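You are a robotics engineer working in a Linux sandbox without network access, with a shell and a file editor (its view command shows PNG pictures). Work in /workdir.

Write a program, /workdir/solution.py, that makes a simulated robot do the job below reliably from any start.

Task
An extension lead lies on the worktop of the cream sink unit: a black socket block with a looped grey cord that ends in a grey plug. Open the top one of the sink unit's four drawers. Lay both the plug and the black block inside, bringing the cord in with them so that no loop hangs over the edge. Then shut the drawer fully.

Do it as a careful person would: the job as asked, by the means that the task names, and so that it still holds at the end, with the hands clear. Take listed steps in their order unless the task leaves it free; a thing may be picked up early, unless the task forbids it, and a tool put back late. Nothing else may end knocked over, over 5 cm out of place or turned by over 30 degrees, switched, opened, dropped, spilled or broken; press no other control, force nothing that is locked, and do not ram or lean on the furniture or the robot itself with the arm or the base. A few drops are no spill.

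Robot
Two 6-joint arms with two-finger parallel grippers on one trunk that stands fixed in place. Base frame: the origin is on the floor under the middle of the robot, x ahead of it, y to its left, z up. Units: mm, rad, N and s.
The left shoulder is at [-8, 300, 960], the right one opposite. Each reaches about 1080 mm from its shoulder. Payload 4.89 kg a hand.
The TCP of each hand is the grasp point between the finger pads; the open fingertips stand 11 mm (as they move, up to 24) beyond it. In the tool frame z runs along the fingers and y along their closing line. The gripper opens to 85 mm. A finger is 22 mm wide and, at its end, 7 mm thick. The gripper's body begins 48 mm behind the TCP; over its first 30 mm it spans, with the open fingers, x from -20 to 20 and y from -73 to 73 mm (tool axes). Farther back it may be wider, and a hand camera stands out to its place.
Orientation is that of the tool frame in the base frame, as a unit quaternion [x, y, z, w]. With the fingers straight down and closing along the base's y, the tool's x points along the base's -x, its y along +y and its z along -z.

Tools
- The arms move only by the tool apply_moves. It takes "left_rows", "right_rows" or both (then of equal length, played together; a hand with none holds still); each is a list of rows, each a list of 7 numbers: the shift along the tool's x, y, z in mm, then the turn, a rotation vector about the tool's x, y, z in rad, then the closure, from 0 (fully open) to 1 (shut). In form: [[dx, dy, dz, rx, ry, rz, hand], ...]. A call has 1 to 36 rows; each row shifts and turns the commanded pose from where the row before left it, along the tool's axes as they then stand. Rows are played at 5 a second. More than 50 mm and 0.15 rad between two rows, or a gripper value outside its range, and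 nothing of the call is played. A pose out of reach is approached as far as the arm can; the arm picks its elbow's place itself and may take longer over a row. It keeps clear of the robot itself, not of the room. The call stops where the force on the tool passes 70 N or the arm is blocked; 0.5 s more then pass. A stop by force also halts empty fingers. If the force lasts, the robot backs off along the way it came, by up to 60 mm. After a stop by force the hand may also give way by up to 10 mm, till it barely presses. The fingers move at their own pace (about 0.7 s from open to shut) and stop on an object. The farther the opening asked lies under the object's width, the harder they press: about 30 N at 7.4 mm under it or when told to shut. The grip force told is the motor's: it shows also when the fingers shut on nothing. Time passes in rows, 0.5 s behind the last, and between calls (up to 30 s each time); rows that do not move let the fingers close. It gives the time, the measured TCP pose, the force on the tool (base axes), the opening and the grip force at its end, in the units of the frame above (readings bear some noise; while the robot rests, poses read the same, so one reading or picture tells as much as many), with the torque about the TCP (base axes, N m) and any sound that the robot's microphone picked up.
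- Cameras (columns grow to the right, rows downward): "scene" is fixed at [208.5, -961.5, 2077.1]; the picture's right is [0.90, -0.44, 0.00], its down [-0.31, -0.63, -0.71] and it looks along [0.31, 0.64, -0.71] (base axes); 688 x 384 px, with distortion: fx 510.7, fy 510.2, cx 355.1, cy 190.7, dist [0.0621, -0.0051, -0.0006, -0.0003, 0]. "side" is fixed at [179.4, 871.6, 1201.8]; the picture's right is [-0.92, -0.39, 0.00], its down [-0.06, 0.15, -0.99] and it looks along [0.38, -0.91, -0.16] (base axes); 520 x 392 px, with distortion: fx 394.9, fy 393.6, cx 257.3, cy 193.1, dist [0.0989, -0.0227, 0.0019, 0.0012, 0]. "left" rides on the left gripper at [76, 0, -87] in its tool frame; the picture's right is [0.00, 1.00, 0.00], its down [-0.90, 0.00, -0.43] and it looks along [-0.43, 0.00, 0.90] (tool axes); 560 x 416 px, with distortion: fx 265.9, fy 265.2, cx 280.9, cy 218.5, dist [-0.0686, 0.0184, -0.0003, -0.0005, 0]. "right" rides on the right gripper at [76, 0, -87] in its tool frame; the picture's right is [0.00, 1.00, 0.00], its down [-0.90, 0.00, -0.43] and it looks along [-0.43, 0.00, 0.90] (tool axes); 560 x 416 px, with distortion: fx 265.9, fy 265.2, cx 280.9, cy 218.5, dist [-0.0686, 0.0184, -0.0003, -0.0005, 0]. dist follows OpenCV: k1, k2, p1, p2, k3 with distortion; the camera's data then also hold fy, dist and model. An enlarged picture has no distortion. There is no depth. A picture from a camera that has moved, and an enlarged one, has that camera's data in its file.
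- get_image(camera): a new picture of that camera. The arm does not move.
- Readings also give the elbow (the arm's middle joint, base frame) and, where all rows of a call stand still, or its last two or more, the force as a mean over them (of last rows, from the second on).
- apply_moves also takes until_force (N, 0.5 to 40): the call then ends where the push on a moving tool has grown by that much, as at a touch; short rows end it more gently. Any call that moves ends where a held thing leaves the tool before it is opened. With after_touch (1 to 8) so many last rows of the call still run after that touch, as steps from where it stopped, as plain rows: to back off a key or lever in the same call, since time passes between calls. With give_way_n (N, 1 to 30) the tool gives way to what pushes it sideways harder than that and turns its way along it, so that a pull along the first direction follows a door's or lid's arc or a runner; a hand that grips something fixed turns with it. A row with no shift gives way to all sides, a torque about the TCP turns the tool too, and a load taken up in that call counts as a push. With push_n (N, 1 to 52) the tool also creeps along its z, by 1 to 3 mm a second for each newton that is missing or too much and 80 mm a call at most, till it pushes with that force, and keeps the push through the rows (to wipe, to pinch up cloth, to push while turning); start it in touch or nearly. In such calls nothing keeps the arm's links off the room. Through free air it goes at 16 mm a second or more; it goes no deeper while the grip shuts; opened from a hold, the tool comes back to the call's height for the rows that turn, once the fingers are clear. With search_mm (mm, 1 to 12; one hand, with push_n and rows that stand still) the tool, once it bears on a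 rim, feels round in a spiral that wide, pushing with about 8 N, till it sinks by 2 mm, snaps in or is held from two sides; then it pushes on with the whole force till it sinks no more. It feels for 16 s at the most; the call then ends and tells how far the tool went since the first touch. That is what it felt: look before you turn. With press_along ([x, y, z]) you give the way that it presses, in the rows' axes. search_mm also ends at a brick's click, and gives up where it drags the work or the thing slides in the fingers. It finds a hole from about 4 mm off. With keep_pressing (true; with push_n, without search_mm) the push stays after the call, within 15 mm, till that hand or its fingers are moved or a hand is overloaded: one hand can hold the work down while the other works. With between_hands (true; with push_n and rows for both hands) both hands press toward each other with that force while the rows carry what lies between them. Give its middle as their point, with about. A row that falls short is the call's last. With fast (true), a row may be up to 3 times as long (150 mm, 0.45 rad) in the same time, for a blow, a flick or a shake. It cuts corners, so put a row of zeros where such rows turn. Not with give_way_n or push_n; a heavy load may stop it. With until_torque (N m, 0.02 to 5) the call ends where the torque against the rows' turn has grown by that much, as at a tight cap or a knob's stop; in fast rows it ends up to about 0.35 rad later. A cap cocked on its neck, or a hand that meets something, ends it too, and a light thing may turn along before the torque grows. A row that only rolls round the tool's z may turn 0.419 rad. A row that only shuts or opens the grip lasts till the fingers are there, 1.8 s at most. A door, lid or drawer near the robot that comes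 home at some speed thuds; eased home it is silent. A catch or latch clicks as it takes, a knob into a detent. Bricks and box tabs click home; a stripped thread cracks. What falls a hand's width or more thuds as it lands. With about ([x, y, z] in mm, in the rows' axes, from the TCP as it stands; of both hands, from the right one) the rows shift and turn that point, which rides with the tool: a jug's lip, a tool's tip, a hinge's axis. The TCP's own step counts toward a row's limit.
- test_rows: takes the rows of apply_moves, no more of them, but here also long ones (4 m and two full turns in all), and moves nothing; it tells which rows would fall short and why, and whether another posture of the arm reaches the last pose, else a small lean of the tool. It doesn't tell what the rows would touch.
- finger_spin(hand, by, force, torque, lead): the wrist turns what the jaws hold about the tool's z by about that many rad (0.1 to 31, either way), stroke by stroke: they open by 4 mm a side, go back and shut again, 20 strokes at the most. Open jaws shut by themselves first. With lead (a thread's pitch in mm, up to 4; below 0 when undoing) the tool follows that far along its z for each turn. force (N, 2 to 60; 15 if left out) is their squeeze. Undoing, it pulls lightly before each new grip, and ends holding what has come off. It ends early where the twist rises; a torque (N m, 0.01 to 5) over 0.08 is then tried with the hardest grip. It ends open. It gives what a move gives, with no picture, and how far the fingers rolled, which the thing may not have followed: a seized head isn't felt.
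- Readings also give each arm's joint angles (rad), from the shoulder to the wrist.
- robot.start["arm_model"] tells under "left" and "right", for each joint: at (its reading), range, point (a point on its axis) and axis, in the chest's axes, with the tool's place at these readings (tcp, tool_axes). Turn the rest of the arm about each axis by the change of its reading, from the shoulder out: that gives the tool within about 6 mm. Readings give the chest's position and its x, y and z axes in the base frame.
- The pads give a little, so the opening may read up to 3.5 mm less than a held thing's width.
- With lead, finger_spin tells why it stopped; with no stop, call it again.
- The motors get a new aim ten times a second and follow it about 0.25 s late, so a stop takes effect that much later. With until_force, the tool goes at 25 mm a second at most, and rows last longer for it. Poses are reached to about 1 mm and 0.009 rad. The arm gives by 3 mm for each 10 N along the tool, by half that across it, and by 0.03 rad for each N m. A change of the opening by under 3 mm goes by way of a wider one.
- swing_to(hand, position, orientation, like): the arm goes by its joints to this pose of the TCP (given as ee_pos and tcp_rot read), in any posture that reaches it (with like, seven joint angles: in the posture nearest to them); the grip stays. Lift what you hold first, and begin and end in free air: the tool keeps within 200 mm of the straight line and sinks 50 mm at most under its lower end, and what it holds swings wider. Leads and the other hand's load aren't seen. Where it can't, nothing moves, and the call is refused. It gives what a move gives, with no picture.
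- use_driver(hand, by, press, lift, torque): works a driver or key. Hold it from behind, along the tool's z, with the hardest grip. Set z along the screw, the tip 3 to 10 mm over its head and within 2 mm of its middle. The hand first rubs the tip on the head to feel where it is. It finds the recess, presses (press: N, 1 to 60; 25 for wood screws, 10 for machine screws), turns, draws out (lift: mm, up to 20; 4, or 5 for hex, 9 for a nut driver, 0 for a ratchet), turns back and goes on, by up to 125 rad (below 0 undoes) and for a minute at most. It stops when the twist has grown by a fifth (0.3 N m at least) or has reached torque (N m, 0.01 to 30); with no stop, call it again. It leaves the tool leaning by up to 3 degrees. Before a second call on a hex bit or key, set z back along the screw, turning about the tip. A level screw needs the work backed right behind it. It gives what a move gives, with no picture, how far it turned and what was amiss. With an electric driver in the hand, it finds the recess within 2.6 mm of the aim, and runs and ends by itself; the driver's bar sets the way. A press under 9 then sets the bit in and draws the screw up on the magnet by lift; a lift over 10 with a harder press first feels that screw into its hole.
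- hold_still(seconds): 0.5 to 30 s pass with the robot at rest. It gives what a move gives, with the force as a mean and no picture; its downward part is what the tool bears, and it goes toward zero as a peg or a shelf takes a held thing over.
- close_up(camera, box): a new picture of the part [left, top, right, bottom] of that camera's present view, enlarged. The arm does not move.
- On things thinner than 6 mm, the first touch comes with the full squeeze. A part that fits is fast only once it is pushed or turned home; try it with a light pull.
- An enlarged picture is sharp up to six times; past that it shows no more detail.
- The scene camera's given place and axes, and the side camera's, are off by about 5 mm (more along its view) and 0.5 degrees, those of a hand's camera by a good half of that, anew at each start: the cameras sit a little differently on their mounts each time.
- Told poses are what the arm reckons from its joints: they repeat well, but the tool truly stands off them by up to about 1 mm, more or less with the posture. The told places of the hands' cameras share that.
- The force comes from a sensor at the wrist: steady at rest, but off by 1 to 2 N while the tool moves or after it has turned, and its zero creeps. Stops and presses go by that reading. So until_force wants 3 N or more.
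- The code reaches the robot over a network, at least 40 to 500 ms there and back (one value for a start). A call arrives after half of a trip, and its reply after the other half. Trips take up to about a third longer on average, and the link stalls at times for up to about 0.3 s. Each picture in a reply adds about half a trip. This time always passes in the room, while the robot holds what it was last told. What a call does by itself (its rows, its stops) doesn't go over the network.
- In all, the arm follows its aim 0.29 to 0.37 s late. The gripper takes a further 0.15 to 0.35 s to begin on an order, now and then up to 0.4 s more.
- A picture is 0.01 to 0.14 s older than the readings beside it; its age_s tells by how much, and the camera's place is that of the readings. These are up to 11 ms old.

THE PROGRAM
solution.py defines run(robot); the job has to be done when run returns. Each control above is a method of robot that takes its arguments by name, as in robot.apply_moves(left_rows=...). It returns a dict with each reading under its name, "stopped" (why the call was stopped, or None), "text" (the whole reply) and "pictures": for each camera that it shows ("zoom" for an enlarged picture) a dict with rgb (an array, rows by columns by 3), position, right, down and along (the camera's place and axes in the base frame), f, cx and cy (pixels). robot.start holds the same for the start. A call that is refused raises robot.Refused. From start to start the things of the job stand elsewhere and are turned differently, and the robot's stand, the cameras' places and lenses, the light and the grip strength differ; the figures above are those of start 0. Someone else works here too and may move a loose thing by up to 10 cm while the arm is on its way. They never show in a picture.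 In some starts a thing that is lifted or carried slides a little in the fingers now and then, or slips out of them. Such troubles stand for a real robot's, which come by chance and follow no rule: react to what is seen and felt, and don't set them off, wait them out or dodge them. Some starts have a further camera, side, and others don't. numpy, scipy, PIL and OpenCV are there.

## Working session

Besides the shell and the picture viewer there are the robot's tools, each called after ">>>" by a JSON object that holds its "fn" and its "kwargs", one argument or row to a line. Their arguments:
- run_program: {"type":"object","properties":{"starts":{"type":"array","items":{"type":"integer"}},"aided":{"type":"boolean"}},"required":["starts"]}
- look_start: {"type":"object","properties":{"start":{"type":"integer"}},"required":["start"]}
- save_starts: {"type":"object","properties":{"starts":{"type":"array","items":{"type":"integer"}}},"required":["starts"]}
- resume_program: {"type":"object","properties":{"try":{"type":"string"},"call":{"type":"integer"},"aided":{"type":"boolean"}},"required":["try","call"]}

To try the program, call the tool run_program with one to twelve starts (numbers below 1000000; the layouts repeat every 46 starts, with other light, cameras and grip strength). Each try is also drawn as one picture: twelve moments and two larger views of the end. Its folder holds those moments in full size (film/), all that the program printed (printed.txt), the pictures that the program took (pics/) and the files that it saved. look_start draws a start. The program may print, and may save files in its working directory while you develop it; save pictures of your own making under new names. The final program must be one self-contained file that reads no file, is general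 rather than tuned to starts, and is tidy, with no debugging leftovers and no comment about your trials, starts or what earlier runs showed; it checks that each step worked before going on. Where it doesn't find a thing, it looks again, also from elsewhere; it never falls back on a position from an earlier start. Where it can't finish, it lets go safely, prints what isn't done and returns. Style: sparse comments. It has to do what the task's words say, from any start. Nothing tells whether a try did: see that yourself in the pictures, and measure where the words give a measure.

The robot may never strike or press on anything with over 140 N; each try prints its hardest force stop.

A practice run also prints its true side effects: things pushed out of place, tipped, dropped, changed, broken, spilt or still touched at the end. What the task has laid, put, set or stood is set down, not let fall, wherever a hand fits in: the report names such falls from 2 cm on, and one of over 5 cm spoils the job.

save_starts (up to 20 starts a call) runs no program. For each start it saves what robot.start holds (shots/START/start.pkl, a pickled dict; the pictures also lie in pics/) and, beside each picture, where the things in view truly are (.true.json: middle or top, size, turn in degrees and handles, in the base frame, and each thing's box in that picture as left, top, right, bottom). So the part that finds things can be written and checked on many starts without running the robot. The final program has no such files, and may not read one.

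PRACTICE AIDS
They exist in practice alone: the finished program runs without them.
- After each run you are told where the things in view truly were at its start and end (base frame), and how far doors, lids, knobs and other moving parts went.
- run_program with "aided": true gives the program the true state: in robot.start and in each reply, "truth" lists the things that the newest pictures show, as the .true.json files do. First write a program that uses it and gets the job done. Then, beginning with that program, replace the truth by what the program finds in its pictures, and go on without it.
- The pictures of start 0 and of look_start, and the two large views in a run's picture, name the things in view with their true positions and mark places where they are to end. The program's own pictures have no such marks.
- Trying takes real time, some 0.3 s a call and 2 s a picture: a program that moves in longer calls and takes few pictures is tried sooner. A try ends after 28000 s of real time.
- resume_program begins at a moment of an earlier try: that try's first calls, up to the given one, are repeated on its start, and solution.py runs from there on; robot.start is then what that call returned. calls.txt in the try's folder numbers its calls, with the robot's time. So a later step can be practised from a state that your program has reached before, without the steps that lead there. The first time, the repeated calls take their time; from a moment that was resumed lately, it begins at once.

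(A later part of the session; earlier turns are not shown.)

```bash
cd /workdir; cat dev/build.sh; wc -l dev/[a-gz]*_*.py; cat dev/a_head.py dev/b_pic.py
```

```text
#!/bin/sh
cd /workdir/dev; cat a_head.py b_pic.py c_block.py d_cord.py e_plug.py f_body.py f2_plan f3_scene.py g_job.py z_dbg.py > ../solution.py; python3 -m py_compile ../solution.py
   94 dev/a_head.py
  272 dev/b_pic.py
  114 dev/c_block.py
  151 dev/d_cord.py
   68 dev/e_plug.py
  163 dev/f2_plan.py
  265 dev/f3_scene.py
  142 dev/f_body.py
  326 dev/g_job.py
   58 dev/z_dbg.py
 1653 total
"""Puts the extension lead into the top drawer of the sink unit and shuts the drawer.

Lengths are in mm. The unit's frame has its origin on the floor under the top handle's
middle, with u into the unit, v to the left and z up.
"""
from collections import namedtuple
from itertools import product

import cv2
import numpy as np
from scipy import ndimage
from scipy.optimize import least_squares
from scipy.spatial import cKDTree
from scipy.spatial.transform import Rotation

HANDS = ("left", "right")
UP = np.array([0.0, 0.0, 1.0])

TOP_Z, TOP_FRONT, TOP_BACK, TOP_END = 910.0, -3.0, 617.0, -321.0
SINK_U, SINK_V = (89.0, 599.0), (457.5, 999.0)
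HANDLE_Z, FLOOR_Z, RIM_Z, PANEL_Z, ROOF_Z = 805.0, 768.0, 838.0, 872.0, 872.0
PANEL_U, INNER_U, INNER_V, FULL_TRAVEL = (40.0, 58.0), (70.0, 554.0), 257.0, 475.0
FRONT_TOUCH = 12.6
PLATFORM_X, PLATFORM_Z = 168.0, 797.0


def unit(v):
    v = np.asarray(v, float)
    return v / max(np.linalg.norm(v), 1e-9)


def turn(axis, degrees):
    return Rotation.from_rotvec(unit(axis) * np.radians(degrees)).as_matrix()


def frame(z, y):
    z = unit(z)
    y = unit(y - z * np.dot(y, z))
    return np.column_stack([np.cross(y, z), y, z])


def heading(degrees):
    return turn(UP, degrees)[:, 0]


def azimuth(way):
    return np.degrees(np.arctan2(way[1], way[0]))


def wrapped(degrees):
    return (degrees + 180) % 360 - 180


def within(points, *ranges):
    return np.all([(points[..., k] > low) & (points[..., k] < high) for k, (low, high) in enumerate(ranges)], 0)


class Pose:
    def __init__(self, place, axes):
        self.place, self.axes = np.array(place, float), axes

    def to_base(self, points):
        return self.place + np.asarray(points, float) @ self.axes.T

    def from_base(self, points):
        return (np.asarray(points, float) - self.place) @ self.axes

    def shifted(self, by):
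        return Pose(self.place + by, self.axes)

    def backed(self, length):
        return self.shifted(-length * self.axes[:, 2])

    def turned(self, axis, degrees, about=None):
        about, rotation = self.place if about is None else about, turn(axis, degrees)
        return Pose(about + rotation @ (self.place - about), rotation @ self.axes)

    def turn_to(self, other):
        return Rotation.from_matrix(other.axes @ self.axes.T).as_rotvec()

    def toward(self, other, share):
        return Pose(self.place + share * (other.place - self.place),
                    Rotation.from_rotvec(share * self.turn_to(other)).as_matrix() @ self.axes)


def sample(image, px):
    px = np.asarray(px, np.float32)
    flat = px.reshape(-1, 2)
    pad = -len(flat) % 1024
    flat = np.vstack([flat, np.zeros((pad, 2), np.float32)]).reshape(-1, 1024, 2)
    out = cv2.remap(image, flat, None, cv2.INTER_LINEAR, borderMode=cv2.BORDER_REPLICATE)
    out = out.reshape((-1,) + image.shape[2:])[:px.size // 2]
    return out.reshape(px.shape[:-1] + image.shape[2:])


# ---------------------------------------------------------------- pictures

CAMERA_AT = np.array([76.3, 0.0, -86.5])
CAMERA_AXES = np.array([[0.0, 1.0, 0.0], [-0.9029, 0.0, -0.4299], [-0.4299, 0.0, 0.9029]])
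FINGER_OUTLINE = np.array([(-0.33, 0.13), (-0.30, 0.30), (-0.40, 0.57), (-0.37, 0.62), (0.0, 0.62),
                           (0.0, 1.2), (-1.5, 1.2), (-1.5, 0.52), (-0.98, 0.43), (-0.76, 0.42),
                           (-0.55, 0.17), (-0.46, 0.13)])


class Picture:
    """A hand camera's picture; slack is the camera's offset on its mount (turn, shift)."""

    def __init__(self, data, hand, slack=np.zeros(6)):
        self.hand = hand
        self.rgb = np.asarray(data["rgb"])
        self.height, self.width = self.rgb.shape[:2]
        self.focal = np.array([data["f"], data.get("fy", data["f"])], float)
        self.middle = np.array([data["cx"], data["cy"]], float)
        self.dist = np.array(data.get("dist", np.zeros(5)), float)
        axes = np.array([data["right"], data["down"], data["along"]], float)
        self.told = np.array(data["position"], float), Rotation.from_matrix(axes).as_matrix()
        self.correct(slack)
        self.grey = cv2.GaussianBlur(self.rgb.astype(np.float32).mean(2), (0, 0), 0.7)
        self.grey /= max(np.percentile(self.grey[:self.height * 2 // 3], 90), 1.0)
        self.log = np.log(self.grey + 0.07)
        self.ground = self.tint = None
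        self.free = np.ones(self.grey.shape, np.uint8)
        for side in (1, -1):
            outline = FINGER_OUTLINE * [side, 1]
            cv2.fillPoly(self.free, [np.round(self.pixel(outline)).astype(np.int32)], 0)

    def leave_out(self, middles, radii):
        for middle, radius in zip(middles, radii):
            depth = self.depth(middle)
            if depth > radius and np.linalg.norm(middle - self.place) < 2.2 * depth:
                size = 1.3 * radius * self.focal[0] * np.linalg.norm(middle - self.place) / depth ** 2
                cv2.circle(self.free, tuple(int(k) for k in self.project(middle)), int(size), 0, -1)

    def balance(self, sink_unit):
        """Marks the light ground, worktop and drawer, and maps how much cooler than it each pixel is, shade aside.

        The grey plug and cord come to a tint of about 1.
        """
        px = np.mgrid[:self.height:2, :self.width:2][::-1].reshape(2, -1).T
        top, rim = (sink_unit.from_base(self.at_height(px, z)) for z in (TOP_Z, RIM_Z))
        ground = (within(top, (TOP_FRONT, TOP_BACK - 20), (TOP_END + 4, SINK_V[0] - 5))
                  | within(rim, (sink_unit.front, PANEL_U[0]), (-INNER_V - 6, INNER_V + 6)))
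        ground = ground.reshape((self.height + 1) // 2, -1).astype(np.uint8)
        self.ground = cv2.resize(ground, (self.width, self.height)) * self.free
        colour = np.log(cv2.GaussianBlur(self.rgb.astype(np.float32), (0, 0), 0.8) + 1)
        tint = (colour[..., 1:].mean(2) - colour[..., 0] + 0.03 * self.log) / 0.05
        tint -= np.median(tint[self.ground > 0] if self.ground.any() else tint)
        self.tint = tint * np.clip((self.grey - 0.1) / 0.15, 0, 1)

    def correct(self, slack):
        place, axes = self.told
        self.place = place + axes.T @ slack[3:]
        self.axes = Rotation.from_rotvec(slack[:3]).as_matrix() @ axes

    def pixel(self, xy):
        x, y = xy[..., 0], xy[..., 1]
        k1, k2, p1, p2 = self.dist[:4]
        r2 = np.minimum(x * x + y * y, 4.0)
        radial = 1 + k1 * r2 + k2 * r2 * r2
        bent = np.stack([x * radial + 2 * p1 * x * y + p2 * (r2 + 2 * x * x),
                         y * radial + 2 * p2 * x * y + p1 * (r2 + 2 * y * y)], -1)
        return bent * self.focal + self.middle

    def depth(self, points):
        return (points - self.place) @ self.axes[2]

    def project(self, points):
        local = (points - self.place) @ self.axes.T
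        return self.pixel(local[..., :2] / np.maximum(local[..., 2:], 1.0))

    def rays(self, px):
        matrix = np.array([[self.focal[0], 0, self.middle[0]], [0, self.focal[1], self.middle[1]], [0, 0, 1]])
        xy = cv2.undistortPoints(np.array(px, float).reshape(-1, 1, 2), matrix, self.dist).reshape(-1, 2)
        return np.column_stack([xy, np.ones(len(xy))]) @ self.axes

    def at_height(self, px, z):
        rays = self.rays(px)
        return self.place + rays * ((z - self.place[2]) / np.minimum(rays[:, 2:], -1e-3))

    def inside(self, px, margin=2):
        return ((px >= margin) & (px <= np.array([self.width, self.height]) - 1 - margin)).all(-1)

    def shows(self, px, margin=2):
        return self.inside(px, margin) & (sample(self.free, px) > 0)

    def edge_near(self, px, normals, reach):
        """Offset along each normal to the steepest rise in brightness, and that rise per pixel."""
        steps = np.arange(-reach - 1.0, reach + 1.01, 0.5)
        along = normals[:, ::-1] * [1, -1]
        line = px[:, None] + steps[:, None] * normals[:, None]
        profile = sum(sample(self.grey, line + k * along[:, None]) for k in (-1, 0, 1)) / 3
        slope = profile[:, 2:] - profile[:, :-2]
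        best = np.argmax(slope[:, 1:-1], 1) + 1
        rows = np.arange(len(px))
        a, b, c = (slope[rows, best + k] for k in (-1, 0, 1))
        shift = np.clip(0.5 * (a - c) / np.minimum(a - 2 * b + c, -1e-6), -0.5, 0.5)
        return steps[best + 1] + 0.5 * shift, b / (profile[rows, best + 1] + 0.035)


# ---------------------------------------------------------------- the sink unit

def edge_points(lines):
    """Points along lines (from, to, count, side) with steps along them and to their bright side."""
    points, ahead, bright = [], [], []
    for a, b, count, side in lines:
        a, b = np.array(a, float), np.array(b, float)
        points.append(np.linspace(a, b, count))
        ahead.append(np.tile(unit(b - a), (count, 1)))
        bright.append(np.tile(np.array(side, float), (count, 1)))
    return np.vstack(points), np.vstack(ahead), np.vstack(bright)


UNIT_LINES = [
    ((TOP_FRONT, TOP_END + 20, TOP_Z), (TOP_FRONT, 900, TOP_Z), 60, (1, 0, 0)),
    ((TOP_FRONT + 20, TOP_END, TOP_Z), (TOP_BACK - 20, TOP_END, TOP_Z), 40, (0, 1, 0)),
    ((SINK_U[0] + 30, SINK_V[0], TOP_Z), (SINK_U[1] - 30, SINK_V[0], TOP_Z), 30, (0, -1, 0)),
    ((SINK_U[0], SINK_V[0] + 30, TOP_Z), (SINK_U[0], SINK_V[1] - 60, TOP_Z), 30, (-1, 0, 0)),
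    ((SINK_U[1], SINK_V[0] + 30, TOP_Z), (SINK_U[1], SINK_V[1] - 60, TOP_Z), 20, (1, 0, 0)),
    ((TOP_BACK, TOP_END + 20, TOP_Z), (TOP_BACK, SINK_V[0] - 30, TOP_Z), 30, (-1, 0, 0)),
]
FINGER_LINES = [line for s in (1, -1) for line in (
    ((-11, 42.5 * s, -20), (-11, 42.5 * s, 4), 10, (-1, -s, 0)),
    ((-6, 42.5 * s, 11), (5, 42.5 * s, 11), 6, (0, -s, 1)),
    ((9.8, 44.5 * s, 9.8), (9.8, 47.5 * s, 9.8), 4, (1, 0, 1)))]


class Unit(Pose):
    """The sink unit with its top drawer out by travel."""

    def __init__(self, x, y, yaw, travel=0.0):
        super().__init__([x, y, 0.0], turn(UP, yaw))
        self.pose, self.travel = np.array([x, y, yaw], float), travel
        self.u, self.v = self.axes[:, 0], self.axes[:, 1]

    @property
    def front(self):
        return INNER_U[0] - self.travel

    def boxes(self):
        out, wall = self.travel, INNER_V + 12
        return np.array([
            [(TOP_FRONT, TOP_END, ROOF_Z), (TOP_BACK, SINK_V[0] + 35, TOP_Z)],
            [(TOP_FRONT, TOP_END, ROOF_Z), (SINK_U[0] + 35, 1600, TOP_Z)],
            [(SINK_U[1] - 85, TOP_END, ROOF_Z), (TOP_BACK, 1600, TOP_Z)],
            [(PANEL_U[0] - out, -298, 700), (PANEL_U[1] - out, 298, PANEL_Z)],
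            [(PANEL_U[1] - out, -wall, 700), (INNER_U[0] - out, wall, RIM_Z)],
            [(PANEL_U[1] - out, -wall, 700), (PANEL_U[0], -INNER_V, RIM_Z)],
            [(PANEL_U[1] - out, INNER_V, 700), (PANEL_U[0], wall, RIM_Z)],
            [(PANEL_U[1] - out, -wall, 700), (INNER_U[1] - out, wall, FLOOR_Z)],
            [(PANEL_U[0], TOP_END + 20, 0), (TOP_BACK, -INNER_V, ROOF_Z)],
            [(PANEL_U[0], INNER_V, 0), (TOP_BACK, SINK_V[0] + 35, ROOF_Z)],
            [(PANEL_U[0], INNER_V, 0), (SINK_U[0] + 35, 1600, ROOF_Z)],
            [(TOP_BACK - 20, TOP_END, 0), (TOP_BACK + 100, 1600, TOP_Z + 30)],
            [(TOP_BACK, -1500, 0), (TOP_BACK + 100, 1600, 2500)]], float)

    def edges(self):
        """Straight edges that look like thin lines in a picture: both ends and a radius."""
        out, wall = self.travel, INNER_V + 6
        across = [(TOP_FRONT, TOP_Z - 5, 6, TOP_END, 900), (TOP_FRONT, ROOF_Z + 8, 8, TOP_END, 900),
                  (-out, HANDLE_Z, 8, -105, 105), (49 - out, PANEL_Z - 3, 10, -300, 300), (64 - out, RIM_Z, 9, -wall, wall)]
        along = [(SINK_V[0] + 12, TOP_Z, 20, SINK_U[0], SINK_U[1]), (TOP_END, TOP_Z, 5, TOP_FRONT, TOP_BACK)]
        along += [(side * wall, RIM_Z, 7, self.front - 12, PANEL_U[1]) for side in (1, -1)]
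        return ([((u, v0, z), (u, v1, z), radius) for u, z, radius, v0, v1 in across]
                + [((u0, v, z), (u1, v, z), radius) for v, z, radius, u0, u1 in along])

    def gap_to(self, points):
        """Distance of points from the furniture and the robot's platform; below zero inside them."""
        boxes = self.boxes()
        local = self.from_base(points)[..., None, :]
        out = np.maximum(boxes[:, 0] - local, local - boxes[:, 1])
        gaps = np.linalg.norm(np.maximum(out, 0), axis=-1) + np.minimum(out.max(-1), 0)
        return np.minimum(gaps.min(-1), np.maximum(points[..., 0] - PLATFORM_X, points[..., 2] - PLATFORM_Z))

    def hides(self, picture, points):
        eye = self.from_base(picture.place).astype(np.float32)
        steps = 1 / (self.from_base(points).astype(np.float32) - eye + 1e-4)
        hidden = np.zeros(points.shape[:-1], bool)
        for low, high in self.boxes()[:7].astype(np.float32):
            one, other = (low - eye) * steps, (high - eye) * steps
            enter, leave = np.minimum(one, other).max(-1), np.maximum(one, other).min(-1)
            hidden |= (enter < leave) & (enter < 0.98) & (leave > 0)
        return hidden

    def grid(self, u_range, v_range, z, cell):
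        u, v = np.meshgrid(np.arange(*u_range, cell), np.arange(*v_range, cell), indexing="ij")
        return self.to_base(np.stack([u, v, np.full_like(u, z)], -1))


def search_unit(pictures):
    """The unit's pose at which the worktop's and the sink's edges fit the pictures best."""
    cell, size = 5.0, 480
    middle = np.array([800.0, 0.0])
    offsets = (np.arange(size) - size / 2) * cell
    x, y = np.meshgrid(offsets + middle[0], offsets + middle[1])
    plane = np.stack([x, y, np.full_like(x, TOP_Z)], -1)
    slopes, seen = np.zeros((size, size, 2), np.float32), np.zeros((size, size), np.float32)
    for picture in pictures:
        px = picture.project(plane)
        valid = cv2.erode(picture.shows(px).astype(np.uint8), np.ones((7, 7)))
        view = cv2.GaussianBlur(sample(picture.log, px), (0, 0), 1.2)
        slope = np.stack(np.gradient(view)[::-1], -1)
        slopes += slope / (np.linalg.norm(slope, axis=2, keepdims=True) + 0.04) * valid[..., None]
        seen += valid
    slopes /= np.maximum(seen, 1)[..., None]
    points, _, bright = edge_points([(a, b, int(np.linalg.norm(np.subtract(a, b)) / cell), side)
                                     for a, b, _, side in UNIT_LINES])
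    best = (-np.inf, None)
    for yaw in np.arange(-80, 80.1, 1.25):
        axes = turn(UP, yaw)[:2, :2]
        cells = np.round(points[:, :2] @ axes.T / cell).astype(int) + size // 2
        normals = bright[:, :2] @ axes.T
        score = 0
        for k in (0, 1):
            kernel = np.zeros((size + 1, size + 1), np.float32)
            np.add.at(kernel, (cells[:, 1], cells[:, 0]), normals[:, k])
            score = score + cv2.filter2D(slopes[..., k], -1, kernel, borderType=cv2.BORDER_CONSTANT)
        cell_at = np.unravel_index(np.argmax(score), score.shape)
        if score[cell_at] > best[0]:
            best = (score[cell_at], Unit(x[cell_at], y[cell_at], yaw))
    return best[1]


def fit_unit(pictures, guess, slack):
    """Refines the unit's pose and both cameras' slack on the unit's and the open fingers' edges."""
    unit_edges, finger_edges = edge_points(UNIT_LINES), edge_points(FINGER_LINES)
    spread = np.tile([0.005] * 3 + [3.0] * 3, 2)

    def projected(values, picture, on_fingers, points):
        own = values[3:9] if picture.hand == "left" else values[9:]
        picture.correct(own)
        if on_fingers:
            place, axes = picture.told
            return picture.project(place + (points - CAMERA_AT) @ CAMERA_AXES.T @ axes)
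        return picture.project(Unit(*values[:3]).to_base(points))

    def misfit(values, matches):
        gaps = [((projected(values, picture, on_fingers, points) - found) * normals).sum(1) * weight
                for picture, on_fingers, points, found, normals, weight in matches]
        gaps = np.concatenate(gaps)
        return np.concatenate([gaps / (1 + gaps ** 2) ** 0.375, 2 * values[3:] / spread])

    values = np.concatenate([guess.pose, slack["left"], slack["right"]])
    for reach in (10, 6, 3, 2):
        matches, expected = [], 0
        for picture in pictures:
            for on_fingers, (points, ahead, bright) in ((False, unit_edges), (True, finger_edges)):
                px, on, off = (projected(values, picture, on_fingers, p)
                               for p in (points, points + ahead, points + bright))
                normals = (on - px)[:, ::-1] * [1, -1]
                normals *= np.sign((normals * (off - px)).sum(1, keepdims=True))
                normals /= np.linalg.norm(normals, axis=1, keepdims=True) + 1e-9
                offset, rise = picture.edge_near(px, normals, reach * (1.5 if on_fingers else 1))
                shown = picture.inside(px, 8) if on_fingers else picture.shows(px, 8)
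                good = shown & (rise > 0.025)
                expected += shown.sum()
                if good.any():
                    weight = np.minimum(rise[good] / 0.08, 1)
                    matches.append((picture, on_fingers, points[good],
                                    (px + offset[:, None] * normals)[good], normals[good], weight))
        if not matches:
            return guess, slack, 0.0
        fit = least_squares(misfit, values, x_scale=np.r_[3, 3, 0.3, spread], args=(matches,), max_nfev=15)
        values = fit.x
    share = (np.abs(misfit(values, matches)[:-12]) < 0.7).sum() / max(expected, 1)
    return Unit(*values[:3], guess.travel), {"left": values[3:9], "right": values[9:]}, share
```

```bash
cd /workdir; cat dev/f_body.py dev/f2_plan.py
```

```text
# ---------------------------------------------------------------- the arms

DOWN = frame(-UP, np.array([0.0, 1.0, 0.0]))
MIRROR = {"left": np.array([1.0, -1.0, 1.0]), "right": np.ones(3)}
SHOULDER = np.array([60.0, -420.0, 960.0])
HOME = np.array([400.0, -280.0, 1250.0])


def posture(hand, pose, stretch=800.0):
    """The wrist's roll and the places of the arm's outer joints, or None for a pose out of reach."""
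    mirror = MIRROR[hand]
    x, z = pose.axes[:, 0] * mirror, pose.axes[:, 2] * mirror
    wrist = pose.place * mirror - 242 * z - SHOULDER
    radius = np.hypot(wrist[0], wrist[1])
    if radius < 210:
        return None
    out = heading(azimuth(wrist) - np.degrees(np.arcsin(134 / radius)))
    side = np.array([-out[1], out[0], 0.0])
    if abs(z @ side) > 0.96:
        return None
    link = unit(np.cross(z, side))
    bend = wrist - 100 * link
    roll = np.degrees(np.arctan2(np.cross(x, link) @ z, -link @ x))
    if not 230 < np.hypot(bend @ out, bend[2]) < stretch or abs(roll) > 170:
        return None
    return roll, (np.array([wrist, bend, bend - 134 * side]) + SHOULDER) * mirror


def in_reach(hand, pose):
    """The pose, drawn toward the hand's home as far as the arm needs."""
    for share in np.linspace(0, 1, 51):
        nearer = pose.shifted(share * (HOME * MIRROR[hand] - pose.place))
        if posture(hand, nearer):
            break
    return nearer


def tip_of(gap):
    return 24 - 13 * (gap / 85) ** 2


def hand_spheres(gap):
    """Middles in the tool frame and radii of spheres that cover a hand; the first ten are the fingers."""
    half, tip = gap / 2, tip_of(gap)
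    rows = [row for s in (1, -1) for row in (
        (-6.5, s * (half + 3.5), tip - 5, 5), (6.5, s * (half + 3.5), tip - 5, 5), (0, s * (half + 3.5), tip - 16, 9),
        (0, s * (half + 7), tip - 32, 12), (0, s * (half + 14), tip - 48, 15))]
    rows += [(0, s * (34 + half / 2), -63, 19) for s in (1, -1)]
    rows += [(0, 0, -78, 28), (0, 0, -115, 42), (0, 0, -160, 44), (0, 0, -205, 44),
             (82, 0, -99, 20), (55, 0, -120, 18), (-50, 0, -110, 22)]
    rows = np.array(rows, float)
    return rows[:, :3], rows[:, 3]


def closure_for(gap):
    return float(np.clip(1 - gap / 85, 0, 1))


class Body:
    def __init__(self, robot):
        self.robot, self.now = robot, dict(robot.start)
        self.closure = {hand: closure_for(self.gap(hand)) for hand in HANDS}
        self.slack = {hand: np.zeros(6) for hand in HANDS}

    def pose(self, hand):
        return Pose(self.now[hand + "_ee_pos"], Rotation.from_quat(self.now[hand + "_tcp_rot"]).as_matrix())

    def gap(self, hand):
        return float(self.now[hand + "_finger_gap"])

    def play(self, rows, **options):
        for first in range(0, max(map(len, rows.values())), 36):
            reply = self.robot.apply_moves(**{hand + "_rows": own[first:first + 36] for hand, own in rows.items()},
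                                           **options)
            self.now.update(reply)
            if reply["stopped"]:
                return False
        return True

    def follow(self, ways, step=40.0, **options):
        """Takes hands along equally many poses, in step with each other; tells whether nothing stopped them."""
        rows, last = {hand: [] for hand in ways}, {hand: self.pose(hand) for hand in ways}
        for poses in zip(*ways.values()):
            goals = dict(zip(ways, poses))
            count = int(max(max(np.linalg.norm(goal.place - last[hand].place) / step,
                                np.linalg.norm(last[hand].turn_to(goal)) / min(0.13, step / 200))
                            for hand, goal in goals.items())) + 1
            for hand, goal in goals.items():
                start = last[hand]
                for k in range(1, count + 1):
                    pose, before = start.toward(goal, k / count), last[hand]
                    rows[hand].append([*map(float, before.from_base(pose.place)),
                                       *map(float, before.turn_to(pose) @ before.axes), self.closure[hand]])
                    last[hand] = pose
        return self.play(rows, **options)

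    def go(self, hand, *poses, **options):
        return self.follow({hand: poses}, **options)

    def halfway(self, hand, goal):
        """The pose half way to a goal, turned the way round that the wrist allows."""
        start = self.pose(hand)
        middle = start.toward(goal, 0.5)
        ends = posture(hand, start, 900), posture(hand, goal, 900)
        if all(ends):
            roll = (ends[0][0] + ends[1][0]) / 2
            options = [(posture(hand, pose, 900), pose) for pose in (middle, middle.turned(middle.axes[:, 2], 180))]
            return min(options, key=lambda option: abs(option[0][0] - roll) if option[0] else 150)[1]
        return middle

    def travel(self, goals, **options):
        return self.follow({hand: [self.halfway(hand, goal), goal] for hand, goal in goals.items()}, **options)

    def park(self, *hands):
        self.closure.update({hand: 0.0 for hand in hands})
        if hands:
            self.travel({hand: Pose(HOME * MIRROR[hand], DOWN) for hand in hands})

    def grip(self, gaps):
        self.closure.update({hand: closure_for(gap) for hand, gap in gaps.items()})
        self.play({hand: [[0.0] * 6 + [self.closure[hand]]] * 2 for hand in gaps})

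    def picture(self, hand):
        picture = Picture(self.robot.get_image(camera=hand)["pictures"][hand], hand, self.slack[hand])
        other = HANDS[hand == "left"]
        middles, radii = hand_spheres(self.gap(other))
        picture.leave_out(self.pose(other).to_base(middles), radii)
        return picture


def view_pose(hand, eye, target, ahead):
    """A pose in reach, with the camera near eye, that has target in the clear part of the picture."""
    home = HOME * MIRROR[hand] + 80 * UP
    for share in np.linspace(0, 1, 26):
        place = eye + share * (home - eye)
        axes = frame(target - place, np.cross(UP, ahead)) @ turn((0, 1, 0), 12)
        pose = Pose(place - axes @ CAMERA_AT, axes)
        if posture(hand, pose, 785):
            break
    return pose


# ---------------------------------------------------------------- grasps and places

PLUG_WIDTH, CORD_WIDTH = 40, 8


class Grasp:
    """The fingers come in open by gap, feel on by deeper, and should close to width."""

    def __init__(self, cost, pose, gap, width, deeper=0.0):
        self.cost, self.pose, self.gap, self.width, self.deeper = cost, pose, gap, width, deeper
        self.let_go = min(width + 18, 85)


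def tool_axes(line, slant, lean):
    """Both ways to point the fingers down, closing along a level line that is slanted, leaning about that line."""
    line = unit(line * [1, 1, 0])
    tilt = turn(np.cross(line, UP), slant) @ turn(line, lean)
    return [tilt @ frame(-UP, flip * line) for flip in (1, -1)]


LEANS = (0, 12, -12, 24, -24, 36, -36, 48, -48)


def block_grasps(block):
    """Grasps across the block's width and, where it lies on its side, across its sockets."""
    _, y, z = block.axes.T
    spots = []
    if abs(z[2]) > 0.75:
        spots += [(abs(along) / 20 + rise / 10, (along, 0, -10 + np.sign(z[2]) * (2 + rise)), y, 85, 72)
                  for along in (0, -12, 12, -24, 24, -36) for rise in (0, 5, 10)]
    if abs(y[2]) > 0.55:
        spots += [(abs(along) / 20 + rise / 15, (along, np.sign(y[2]) * rise, 0), z, 66, 46)
                  for along in (8, -38) for rise in (8, 14, 20)]
    for cost, local, line, gap, width in spots:
        slant = np.degrees(np.arcsin(line[2]))
        for skew in (0, 8, -8, 16, -16):
            for lean in LEANS:
                for axes in tool_axes(line, slant + skew, lean):
                    yield Grasp(cost + abs(lean) / 15 + (skew / 11) ** 2 + abs(slant + skew) / 25,
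                                Pose(block.to_base(local), axes), gap, width)


def plug_grasps(plug):
    for spin in (0, 15, -15, 30, -30, 45, -45):
        for slant in (0, 10, -10, 20, -20):
            for lean in LEANS:
                for axes in tool_axes(turn(UP, spin) @ plug.axes[:, 1], slant, lean):
                    for rise in (0, 5):
                        yield Grasp((spin / 25) ** 2 + abs(lean) / 30 + (slant / 14) ** 2 + rise / 6,
                                    Pose(plug.place + UP * (rise - 1), axes), 70, PLUG_WIDTH)


def cord_grasps(chain, index, cost):
    way = unit(chain[min(index + 1, len(chain) - 1)] - chain[max(index - 1, 0)])
    if abs(way[2]) > 0.9:
        return
    for slant in (0, 15, -15, 30, -30):
        for lean in LEANS:
            for axes in tool_axes(np.cross(UP, way), slant, lean):
                for depth in (10, 17, 24, 27):
                    yield Grasp(cost + abs(lean) / 40 + abs(slant) / 30 + 2 * (way @ axes[:, 2]) ** 2 + depth / 20,
                                Pose(chain[index], axes).backed(depth), 32, CORD_WIDTH, max(depth - 16, 0))


def cord_in_way(grasp, cord):
    local = grasp.pose.from_base(cord)
    x, y, z = np.abs(local[:, 0]), np.abs(local[:, 1]), local[:, 2]
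    fingers = (x < 17) & (y < grasp.gap / 2 + 13) & (y > max(grasp.width / 2 - 10, 10)) & (z < tip_of(grasp.width) + 3)
    return fingers.sum() + 0.2 * ((x < 25) & (y < 75) & (z < -45)).sum()


def arm_spheres(hand, pose, gap):
    arm = posture(hand, pose)
    if not arm:
        return None
    middles, radii = hand_spheres(gap)
    return np.vstack([pose.to_base(middles), arm[1]]), np.r_[radii, 62, 62, 62]


def hands_apart(poses):
    """The gap between the two arms at these poses; below zero if one is out of reach."""
    if len(poses) < 2:
        return np.inf
    one, other = (arm_spheres(hand, poses[hand], 70) for hand in HANDS)
    if not one or not other:
        return -1.0
    return (np.linalg.norm(one[0][:, None] - other[0], axis=2) - one[1][:, None] - other[1]).min()


def gathered(block, plug, cord, span):
    """Where the cord will roughly lie, seen from the block with x to the plug, once the ends are span apart.

    Also gives how far the block and the plug should turn so that the cord bows out.
    """
    apart = np.linalg.norm((plug - block)[:2])
    local = (cord - block * [1, 1, 0]) @ turn(UP, azimuth(plug - block))
    if span >= apart:
        return local, 0.0, 0.0
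    between = local[(np.abs(local[:, 0] / apart - 0.55) < 0.3) & (np.hypot(*local[:, :2].T) > 160), 1]
    bow = between[np.argmax(np.abs(between))] if len(between) else 0.0
    side = -1 if bow < -70 else 1
    bow *= side
    new_bow = np.sqrt(bow ** 2 + 3 * (apart ** 2 - span ** 2) / 16)
    swing = side * np.degrees(np.arctan(4 * new_bow / span) - np.arctan(4 * bow / apart))
    share = np.clip(local[:, 0] / apart, 0, 1)
    bent = local + np.outer(share, (span - apart, 0, 0)) + np.outer(np.sin(np.pi * share), (0, side * (new_bow - bow), 0))
    near = np.clip((190 - np.linalg.norm(local[:, :2], axis=1)) / 80, 0, 1)[:, None]
    return near * local @ turn(UP, -0.5 * swing) + (1 - near) * bent, 0.5 * swing, -swing


def drawer_places(sink_unit):
    u, v = np.meshgrid(np.arange(sink_unit.front + 35, -30, 15), np.arange(-225, 226, 15))
    return np.column_stack([u.ravel(), v.ravel(), np.zeros(u.size)])


def overhang(sink_unit, places, points, margin, back):
    """For each place, by how much points around it come nearer to the drawer's walls than margin, or pass back."""
    u, v = places[:, :1] + points[:, 0], places[:, 1:2] + points[:, 1]
    return np.maximum(np.maximum(sink_unit.front + margin - u, u - back), np.abs(v) - INNER_V + margin).clip(0)


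def place_cost(sink_unit, places, name, points):
    (wanted, least), (wanted_back, most_back) = {"block": ((45, 12), (-70, -30)), "plug": ((85, 50), (-110, -70))}[name]
    return (overhang(sink_unit, places, points, wanted, wanted_back).max(1) / 25
            + 100 * (overhang(sink_unit, places, points, least, most_back).max(1) > 0))


def layouts_for_both(sink_unit, block, plug, cord):
    """Ways to lay the lead in the drawer: cost, places and turns of both ends, and where the cord goes."""
    apart, now = np.linalg.norm((plug - block.place)[:2]), azimuth(plug - block.place)
    across = 90 * np.sign((plug - block.place) @ sink_unit.v)
    places = drawer_places(sink_unit)
    for span in sorted({min(apart, limit) for limit in (300, 340, 380)}):
        local, block_turn, plug_turn = gathered(block.place, plug, cord, span)
        body = (block.to_base(BLOCK_SHAPE[:48:4]) - block.place) @ turn(UP, now - block_turn)
        for way in across + np.arange(-60, 61, 10):
            rotation, whole = turn(UP, way), wrapped(way + sink_unit.pose[2] - now)
            back = INNER_U[1] - sink_unit.travel - 10
            cost = ((overhang(sink_unit, places, local @ rotation.T, 25, back) ** 2).sum(1) / 15000
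                    + overhang(sink_unit, places, local @ rotation.T, -300, -30).max(1) / 150
                    + place_cost(sink_unit, places, "block", body @ rotation.T)
                    + place_cost(sink_unit, places, "plug", span * rotation.T[:1])
                    + (apart - span) / 150 + (whole / 80) ** 2 + (plug_turn / 80) ** 2 + ((way - across) / 60) ** 2)
            for k in np.argsort(cost)[:40:8]:
                at = Pose(sink_unit.to_base(places[k]), sink_unit.axes @ rotation)
                yield cost[k], {"block": (at.place, whole + block_turn),
                                "plug": (at.to_base((span, 0, 0)), whole + plug_turn)}, at.to_base(local)


def layouts_for_one(sink_unit, name, thing, taken):
    """Ways to lay one end in the drawer, clear of the taken points."""
    places = drawer_places(sink_unit)
    spots = sink_unit.to_base(places)
    body = thing.to_base(BLOCK_SHAPE[:48:2]) - thing.place if name == "block" else np.zeros((1, 3))
    for spin in range(-90, 91, 30):
        own = body @ turn(UP, spin).T
        gaps = cKDTree(taken[:, :2]).query((spots[:, None] + own)[..., :2])[0].min(1)
        cost = (place_cost(sink_unit, places, name, own @ sink_unit.axes) + np.maximum(75 - gaps, 0) / 10
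                + np.linalg.norm((spots - thing.place)[:, :2], axis=1) / 150 + (spin / 80) ** 2)
        for k in np.argsort(cost)[:64:8]:
            yield cost[k], {name: (spots[k], spin)}, spots[k:k + 1]
```

```bash
cd /workdir; cat dev/f3_scene.py
```

```text
# ---------------------------------------------------------------- what is where, and what can be done

HOVER = 110.0
NOWHERE = np.array([[0.0, 0.0, -1000.0]])
Move = namedtuple("Move", "name grasp down")


def coloured_things(pictures, sink_unit):
    """Columns over whatever coloured thing stands on the worktop."""
    def colourful(picture):
        colour = cv2.GaussianBlur(picture.rgb.astype(np.float32), (0, 0), 1.5) + 8
        colour /= np.median(colour[picture.grey > 0.7], 0)
        return colour.max(2) / colour.min(2)

    plane = sink_unit.grid((20, 590), (TOP_END + 20, SINK_V[0]), TOP_Z + 40, 8.0)
    values = carve(pictures, sink_unit, plane, colourful)
    mask = (values > 1.35).sum(0) > 0.6 * np.isfinite(values).sum(0)
    mask = cv2.morphologyEx(mask.astype(np.uint8), cv2.MORPH_OPEN, np.ones((4, 4))) > 0
    return np.vstack([plane[mask] + UP * z for z in range(-30, 125, 15)] + [NOWHERE])


class Scene:
    def __init__(self, sink_unit, others):
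        self.unit, self.others = sink_unit, others
        self.ends, self.sure = {"block": None, "plug": None}, {"block": 0.36, "plug": 0.48}
        self.chains, self.pictures = [], []

    @property
    def cord(self):
        return np.vstack(self.chains + [thing.place for thing in self.ends.values() if thing] or [NOWHERE])

    def block_gap(self, points):
        return self.ends["block"].gap_to(points) if self.ends["block"] else np.full(points.shape[:-1], np.inf)

    def is_in(self, name):
        thing = self.ends[name]
        return bool(thing and within(self.unit.from_base(thing.place), (self.unit.front, INNER_U[1]),
                                     (-INNER_V, INNER_V), (FLOOR_Z, RIM_Z + 5)))

    def offer(self, name, thing, sure):
        if sure > self.sure[name]:
            self.ends[name], self.sure[name] = thing, sure

    def plug_in(self, pictures, level, room):
        def weight(points):
            free = room(points) & (self.block_gap(points) > 8) & (self.others.query(points)[0] > 15)
            return free * (1 - 0.005 * np.abs(points[..., 2] - level - 24))

        return find_plug(pictures, self.unit, level + np.arange(12, 75, 5), weight)

    def read(self, pictures, level):
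        """Adds what the pictures show of the lead on the worktop or in the drawer, by that surface's level."""
        self.pictures += pictures
        if level == TOP_Z:
            self.others = cKDTree(coloured_things(pictures, self.unit))
            ground, around = ((-40, 620), (-340, 560)), ((-70, 590), (-430, 600), (TOP_Z - 4, TOP_Z + 160))
        else:
            ground = ((self.unit.front, 100), (-INNER_V, INNER_V))
            around = ((self.unit.front - 90, 200), (-INNER_V - 110, INNER_V + 110), (FLOOR_Z - 2, TOP_Z + 90))

        def room(points):
            return within(self.unit.from_base(points), *around)

        def free(points):
            return room(points) & (self.block_gap(points) > 0) & (self.others.query(points, distance_upper_bound=20)[0] > 12)

        self.offer("block", *find_block(pictures, self.unit, self.unit.grid(*ground, level + 23, 5.0)))
        self.offer("plug", *self.plug_in(pictures, level, room))
        chains = [chain for chain in find_cord(pictures, self.unit, np.arange(*around[2], 3.0), free)
                  if len(chain) > 10 or np.median(self.block_gap(chain * [1, 1, 0] + UP * (level + 23))) > 0]
        ends = [thing.place for thing in self.ends.values() if thing]
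        self.chains = attached(self.chains + chains, ends + [NOWHERE])

    # ------------------------------------------------------------ room for the hands

    def fits(self, hand, pose, gap, mind_block=False):
        spheres = arm_spheres(hand, pose, gap)
        if not spheres:
            return False
        points, radii = spheres
        gaps = np.minimum(self.unit.gap_to(points), self.others.query(points)[0] - 12)
        gaps = (np.minimum(gaps, self.block_gap(points)) if mind_block else gaps) - radii
        return gaps[:10].min() > 1.5 and gaps[10:].min() > 8

    def way_out(self, hand, pose, gap):
        """The pose that a hand backs off to before it rises."""
        return next((pose.backed(back) for back in (45, 30, 15) if self.fits(hand, pose.backed(back), gap)
                     and self.fits(hand, pose.backed(back).shifted(50 * UP), gap)), pose)

    def best_grasps(self, hand, grasps, mind_block, count=24):
        grasps, cord, good = [grasp for grasp in grasps if posture(hand, grasp.pose)], self.cord, []
        for grasp in grasps:
            grasp.cost += 0.7 * cord_in_way(grasp, cord)
        for grasp in sorted(grasps, key=lambda grasp: grasp.cost):
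            stages = ((0, grasp.gap), (0, grasp.width), (50, grasp.gap), (HOVER, grasp.gap))
            if (all(self.fits(hand, grasp.pose.backed(back), gap, mind_block) for back, gap in stages)
                    and sum(np.linalg.norm(grasp.pose.turn_to(other.pose)) < 0.1 for other in good) < 2):
                good.append(grasp)
                if len(good) == count:
                    break
        return good

    def grasps_of(self, hand, name):
        thing = self.ends[name]
        if not thing:
            return []
        return self.best_grasps(hand, block_grasps(thing) if name == "block" else plug_grasps(thing), name != "block")

    # ------------------------------------------------------------ laying the ends in

    def set_down(self, hand, grasp, name, place, spin):
        """Cost and pose of the hand that sets an end down at a place in the drawer, turned by spin."""
        thing, start = self.ends[name], posture(hand, grasp.pose)[0]
        lowest = thing.to_base(BLOCK_SHAPE)[:, 2].min() if name == "block" else thing.place[2] - 24
        level = TOP_Z if abs(lowest - TOP_Z) < 10 else lowest
        pose = grasp.pose.turned(UP, spin, thing.place).shifted((place - thing.place) * [1, 1, 0] + UP * (FLOOR_Z - level))
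        if name == "plug":
            upright = np.cross(pose.axes[:, 2], -UP)
            lean = np.degrees(np.arcsin(np.linalg.norm(upright)))
            options = [(abs(more) / 40 + abs(lean - back) / 60, pose.turned(upright + 1e-6, back).turned(UP, more))
                       for back in (lean, lean / 2) for more in (0, 20, -20, 40, -40)]
        else:
            x, y, _ = grasp.pose.axes.T
            pads = max(np.vstack([thing.axes.T, -thing.axes.T]), key=lambda axis: axis @ y)
            pose = pose.turned(pose.axes[:, 0], np.degrees(np.arcsin(np.cross(y, pads) @ x)))
            options = [(abs(more) / 25, pose.turned(UP, more)) for more in (0, 12, -12, 25, -25)]
        for cost, pose in sorted(options, key=lambda option: option[0]):
            if (all(self.fits(hand, near, grasp.let_go) for near in (pose, pose.backed(30), pose.shifted(60 * UP)))
                    and abs(posture(hand, pose)[0] - start) < 180):
                return grasp.cost + cost, Move(name, grasp, pose)
        return np.inf, None

    def cheapest(self, jobs, layouts):
        """Cost, each hand's move and the cord's place for the best layout; jobs tells each hand its end."""
        grasps, best = {hand: self.grasps_of(hand, name) for hand, name in jobs.items()}, (np.inf, None, None)
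        if not all(grasps.values()):
            return best
        for cost, ends, cord in sorted(layouts(), key=lambda layout: layout[0])[:60]:
            if cost + sum(own[0].cost for own in grasps.values()) > min(best[0], 100):
                break
            options = [sorted((self.set_down(hand, grasp, name, *ends[name]) for grasp in grasps[hand]),
                              key=lambda option: option[0])[:6] for hand, name in jobs.items()]
            for picked in product(*options):
                total, moves = cost + sum(own for own, _ in picked), dict(zip(jobs, (move for _, move in picked)))
                if total < best[0] and all(hands_apart(dict(zip(moves, poses))) > 20 for poses in zip(*(
                        (move.grasp.pose, move.grasp.pose.backed(HOVER), move.down) for move in moves.values()))):
                    best = total, moves, cord
        return best

    def plan(self, names):
        """Each hand's move for laying these ends in, and where the cord will go; None if no way is found."""
        block, plug = self.ends.values()
        if not all(self.ends[name] for name in names):
            return None
        if len(names) == 2:
            order = names if (block.place - plug.place) @ self.unit.v > 0 else names[::-1]
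            best = self.cheapest(dict(zip(HANDS, order)), lambda: layouts_for_both(self.unit, block, plug.place, self.cord))
        else:
            name, = names
            other = block.to_base(BLOCK_SHAPE) if name == "plug" and block else plug.place[None] if plug else NOWHERE
            best = min((self.cheapest({hand: name}, lambda: layouts_for_one(self.unit, name, self.ends[name], other))
                        for hand in HANDS), key=lambda option: option[0])
        note("plan", self, cost=best[0], moves=best[1] and [(h, m.name, m.grasp.cost, m.grasp.width, np.degrees(np.arccos(-m.grasp.pose.axes[2, 2])), self.unit.from_base(m.down.place)) for h, m in best[1].items()])
        return best[1] and best[1:]

    def feed_in(self, downs, cord):
        """Poses over the drawer that tip the cord's far part in ahead of the hands, under the worktop's edge."""
        middle = np.mean([pose.place for pose in downs.values()], 0)
        length = max(np.sort((cord - middle) @ self.unit.u)[-3:].mean() + 40, 50)
        room = TOP_FRONT - self.unit.from_base(middle)[0] - 10
        most_back = max(min(self.unit.from_base(pose.place)[0] for pose in downs.values()) - self.unit.front - 20, 0)

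        def tipped(degrees, back, z):
            return {hand: pose.turned(self.unit.v, degrees, middle).shifted(UP * (z - middle[2]) - back * self.unit.u)
                    for hand, pose in downs.items()}

        for rise in (70, 130, 190) if length > room else ():
            back = min(max(np.sqrt(max(length ** 2 - rise ** 2, 0)) - room, 0), most_back)
            for share in (1.0, 0.6, 0.3):
                first = share * min(np.degrees(np.arcsin(min((rise + 100) / length, 1))), 50)
                second = share * np.degrees(np.arcsin(min(150 / length, 0.5)))
                stages = [tipped(0.5 * first, back, TOP_Z + rise), tipped(first, back, TOP_Z + rise),
                          tipped(second, 0, TOP_Z + 25), tipped(0.25 * second, 0, middle[2] + 45)]
                if all(hands_apart(stage) > 10 and all(self.fits(hand, stage[hand], 70) for hand in stage) for stage in stages):
                    note("feed", self, length=length, room=room, rise=rise, back=back, first=first, second=second)
                    return stages
        return [tipped(0, 0, TOP_Z + 70), tipped(0, 0, middle[2] + 45)]

    # ------------------------------------------------------------ the cord

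    def beyond_walls(self, points):
        """How far points lie over or beyond the drawer's walls or the worktop's edge; below zero inside."""
        u, v, z = self.unit.from_base(points).T
        walls = np.maximum(self.unit.front - u, np.abs(v) - INNER_V) - np.interp(z, (RIM_Z - 25, RIM_Z - 10), (14, -2))
        return np.where(z > ROOF_Z + 15, np.maximum(walls, u - TOP_FRONT + 10), walls)

    def stray(self, ceiling, shunned):
        """The worst stretch of cord that is out of the drawer or stands over the ceiling: its chain and its points."""
        worst = 0.0, None
        for chain in self.chains:
            beyond, above = self.beyond_walls(chain), chain[:, 2] - ceiling
            amount = np.where(beyond > 0, 200 + beyond, above) * (cKDTree(shunned).query(chain)[0] > 40)
            runs, count = ndimage.label(amount > 0)
            for run in range(1, count + 1):
                indices = np.flatnonzero(runs == run)
                indices = indices[np.argsort(-amount[indices])]
                if len(indices) > 2 and amount[indices[0]] > worst[0]:
                    worst = amount[indices[0]], (chain, indices)
        return worst[1]

    def tuck_aims(self, chain, indices):
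        """Where in the drawer the middle of a stray stretch should go, with a cost for each choice."""
        peak = self.unit.from_base(chain[indices[0]])
        if self.beyond_walls(chain[indices[:1]])[0] > 0:
            return [(0.0, np.clip(peak, (self.unit.front + 80, 80 - INNER_V, 0), (-80, INNER_V - 80, 0)))]
        near = self.unit.from_base(chain[max(indices[0] - 10, 0):indices[0] + 11])
        aside = np.append(np.linalg.eigh(np.cov(near[:, :2].T))[1][:, 0], 0)
        leaning = (peak - near[[0, -1]].mean(0)) @ aside
        return [(-side * np.clip(leaning, -30, 30) / 20, peak * [1, 1, 0] + side * (peak[2] - FLOOR_Z) * aside) for side in (1, -1)]

    def plan_tuck(self, chain, indices):
        """The hand, its grasp on a stray stretch of cord, and the pose low in the drawer where it lets go."""
        places, best = drawer_places(self.unit), (np.inf, None)
        costs = np.min([cost + np.linalg.norm(places - aim, axis=1) / 30 for cost, aim in self.tuck_aims(chain, indices)], 0)
        picks = indices[np.argsort(np.abs(indices - indices[0]))][::max(2, len(indices) // 10)]
        for hand in HANDS:
            grasps = [grasp for k in picks for grasp in cord_grasps(chain, k, abs(k - indices[0]) / 6)]
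            for grasp in self.best_grasps(hand, grasps, True, 8):
                upright = frame(-UP, grasp.pose.axes[:, 1])
                for k in np.argsort(costs)[:200]:
                    place = self.unit.to_base(places[k]) + (FLOOR_Z + 36) * UP
                    if grasp.cost + costs[k] >= best[0]:
                        break
                    for pose in (Pose(place, upright), Pose(place, grasp.pose.axes)):
                        if all(self.fits(hand, pose.shifted(up * UP), grasp.gap, True) for up in (0, 50, 110)):
                            best = grasp.cost + costs[k], (hand, grasp, pose)
                            break
        return best[1]

    def plan_pull(self, name, shunned):
        """The hand, its grasp on the cord near an end that cannot be taken, and the pose that draws it into reach."""
        thing, cord, best = self.ends[name], self.cord, (np.inf, None)
        side = 1 if name == "block" else -1
        if thing:
            start, place = thing.to_base((75 if name == "block" else 25, 0, 0)), thing.place
        else:
            start = place = cord[np.argmax(side * cord @ self.unit.v)]
        u, v, _ = self.unit.from_base(place)
        aim = self.unit.to_base((np.clip(u - 200, 130, 250), np.clip(v, -170, 270), place[2]))
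        shift = min(np.linalg.norm(aim - place), 200) * unit(aim - place)
        spots = sorted(((np.linalg.norm(chain[k] - start), chain, k) for chain in self.chains for k in range(1, len(chain), 3)
                        if np.linalg.norm(shunned - chain[k], axis=1).min() > 40), key=lambda spot: spot[0])
        for first in range(0, len(spots), 8):
            for hand in HANDS:
                grasps = [grasp for far, chain, k in spots[first:first + 8] for grasp in cord_grasps(chain, k, far / 40)]
                for grasp in self.best_grasps(hand, grasps, True, 8):
                    pose = grasp.pose.shifted(shift + 8 * UP)
                    if grasp.cost < best[0] and all(self.fits(hand, grasp.pose.shifted(k * shift + 8 * UP), grasp.gap)
                                                    for k in (0.3, 0.6, 1)):
                        best = grasp.cost, (hand, grasp, pose)
            if best[1]:
                return best[1]
        return None
```

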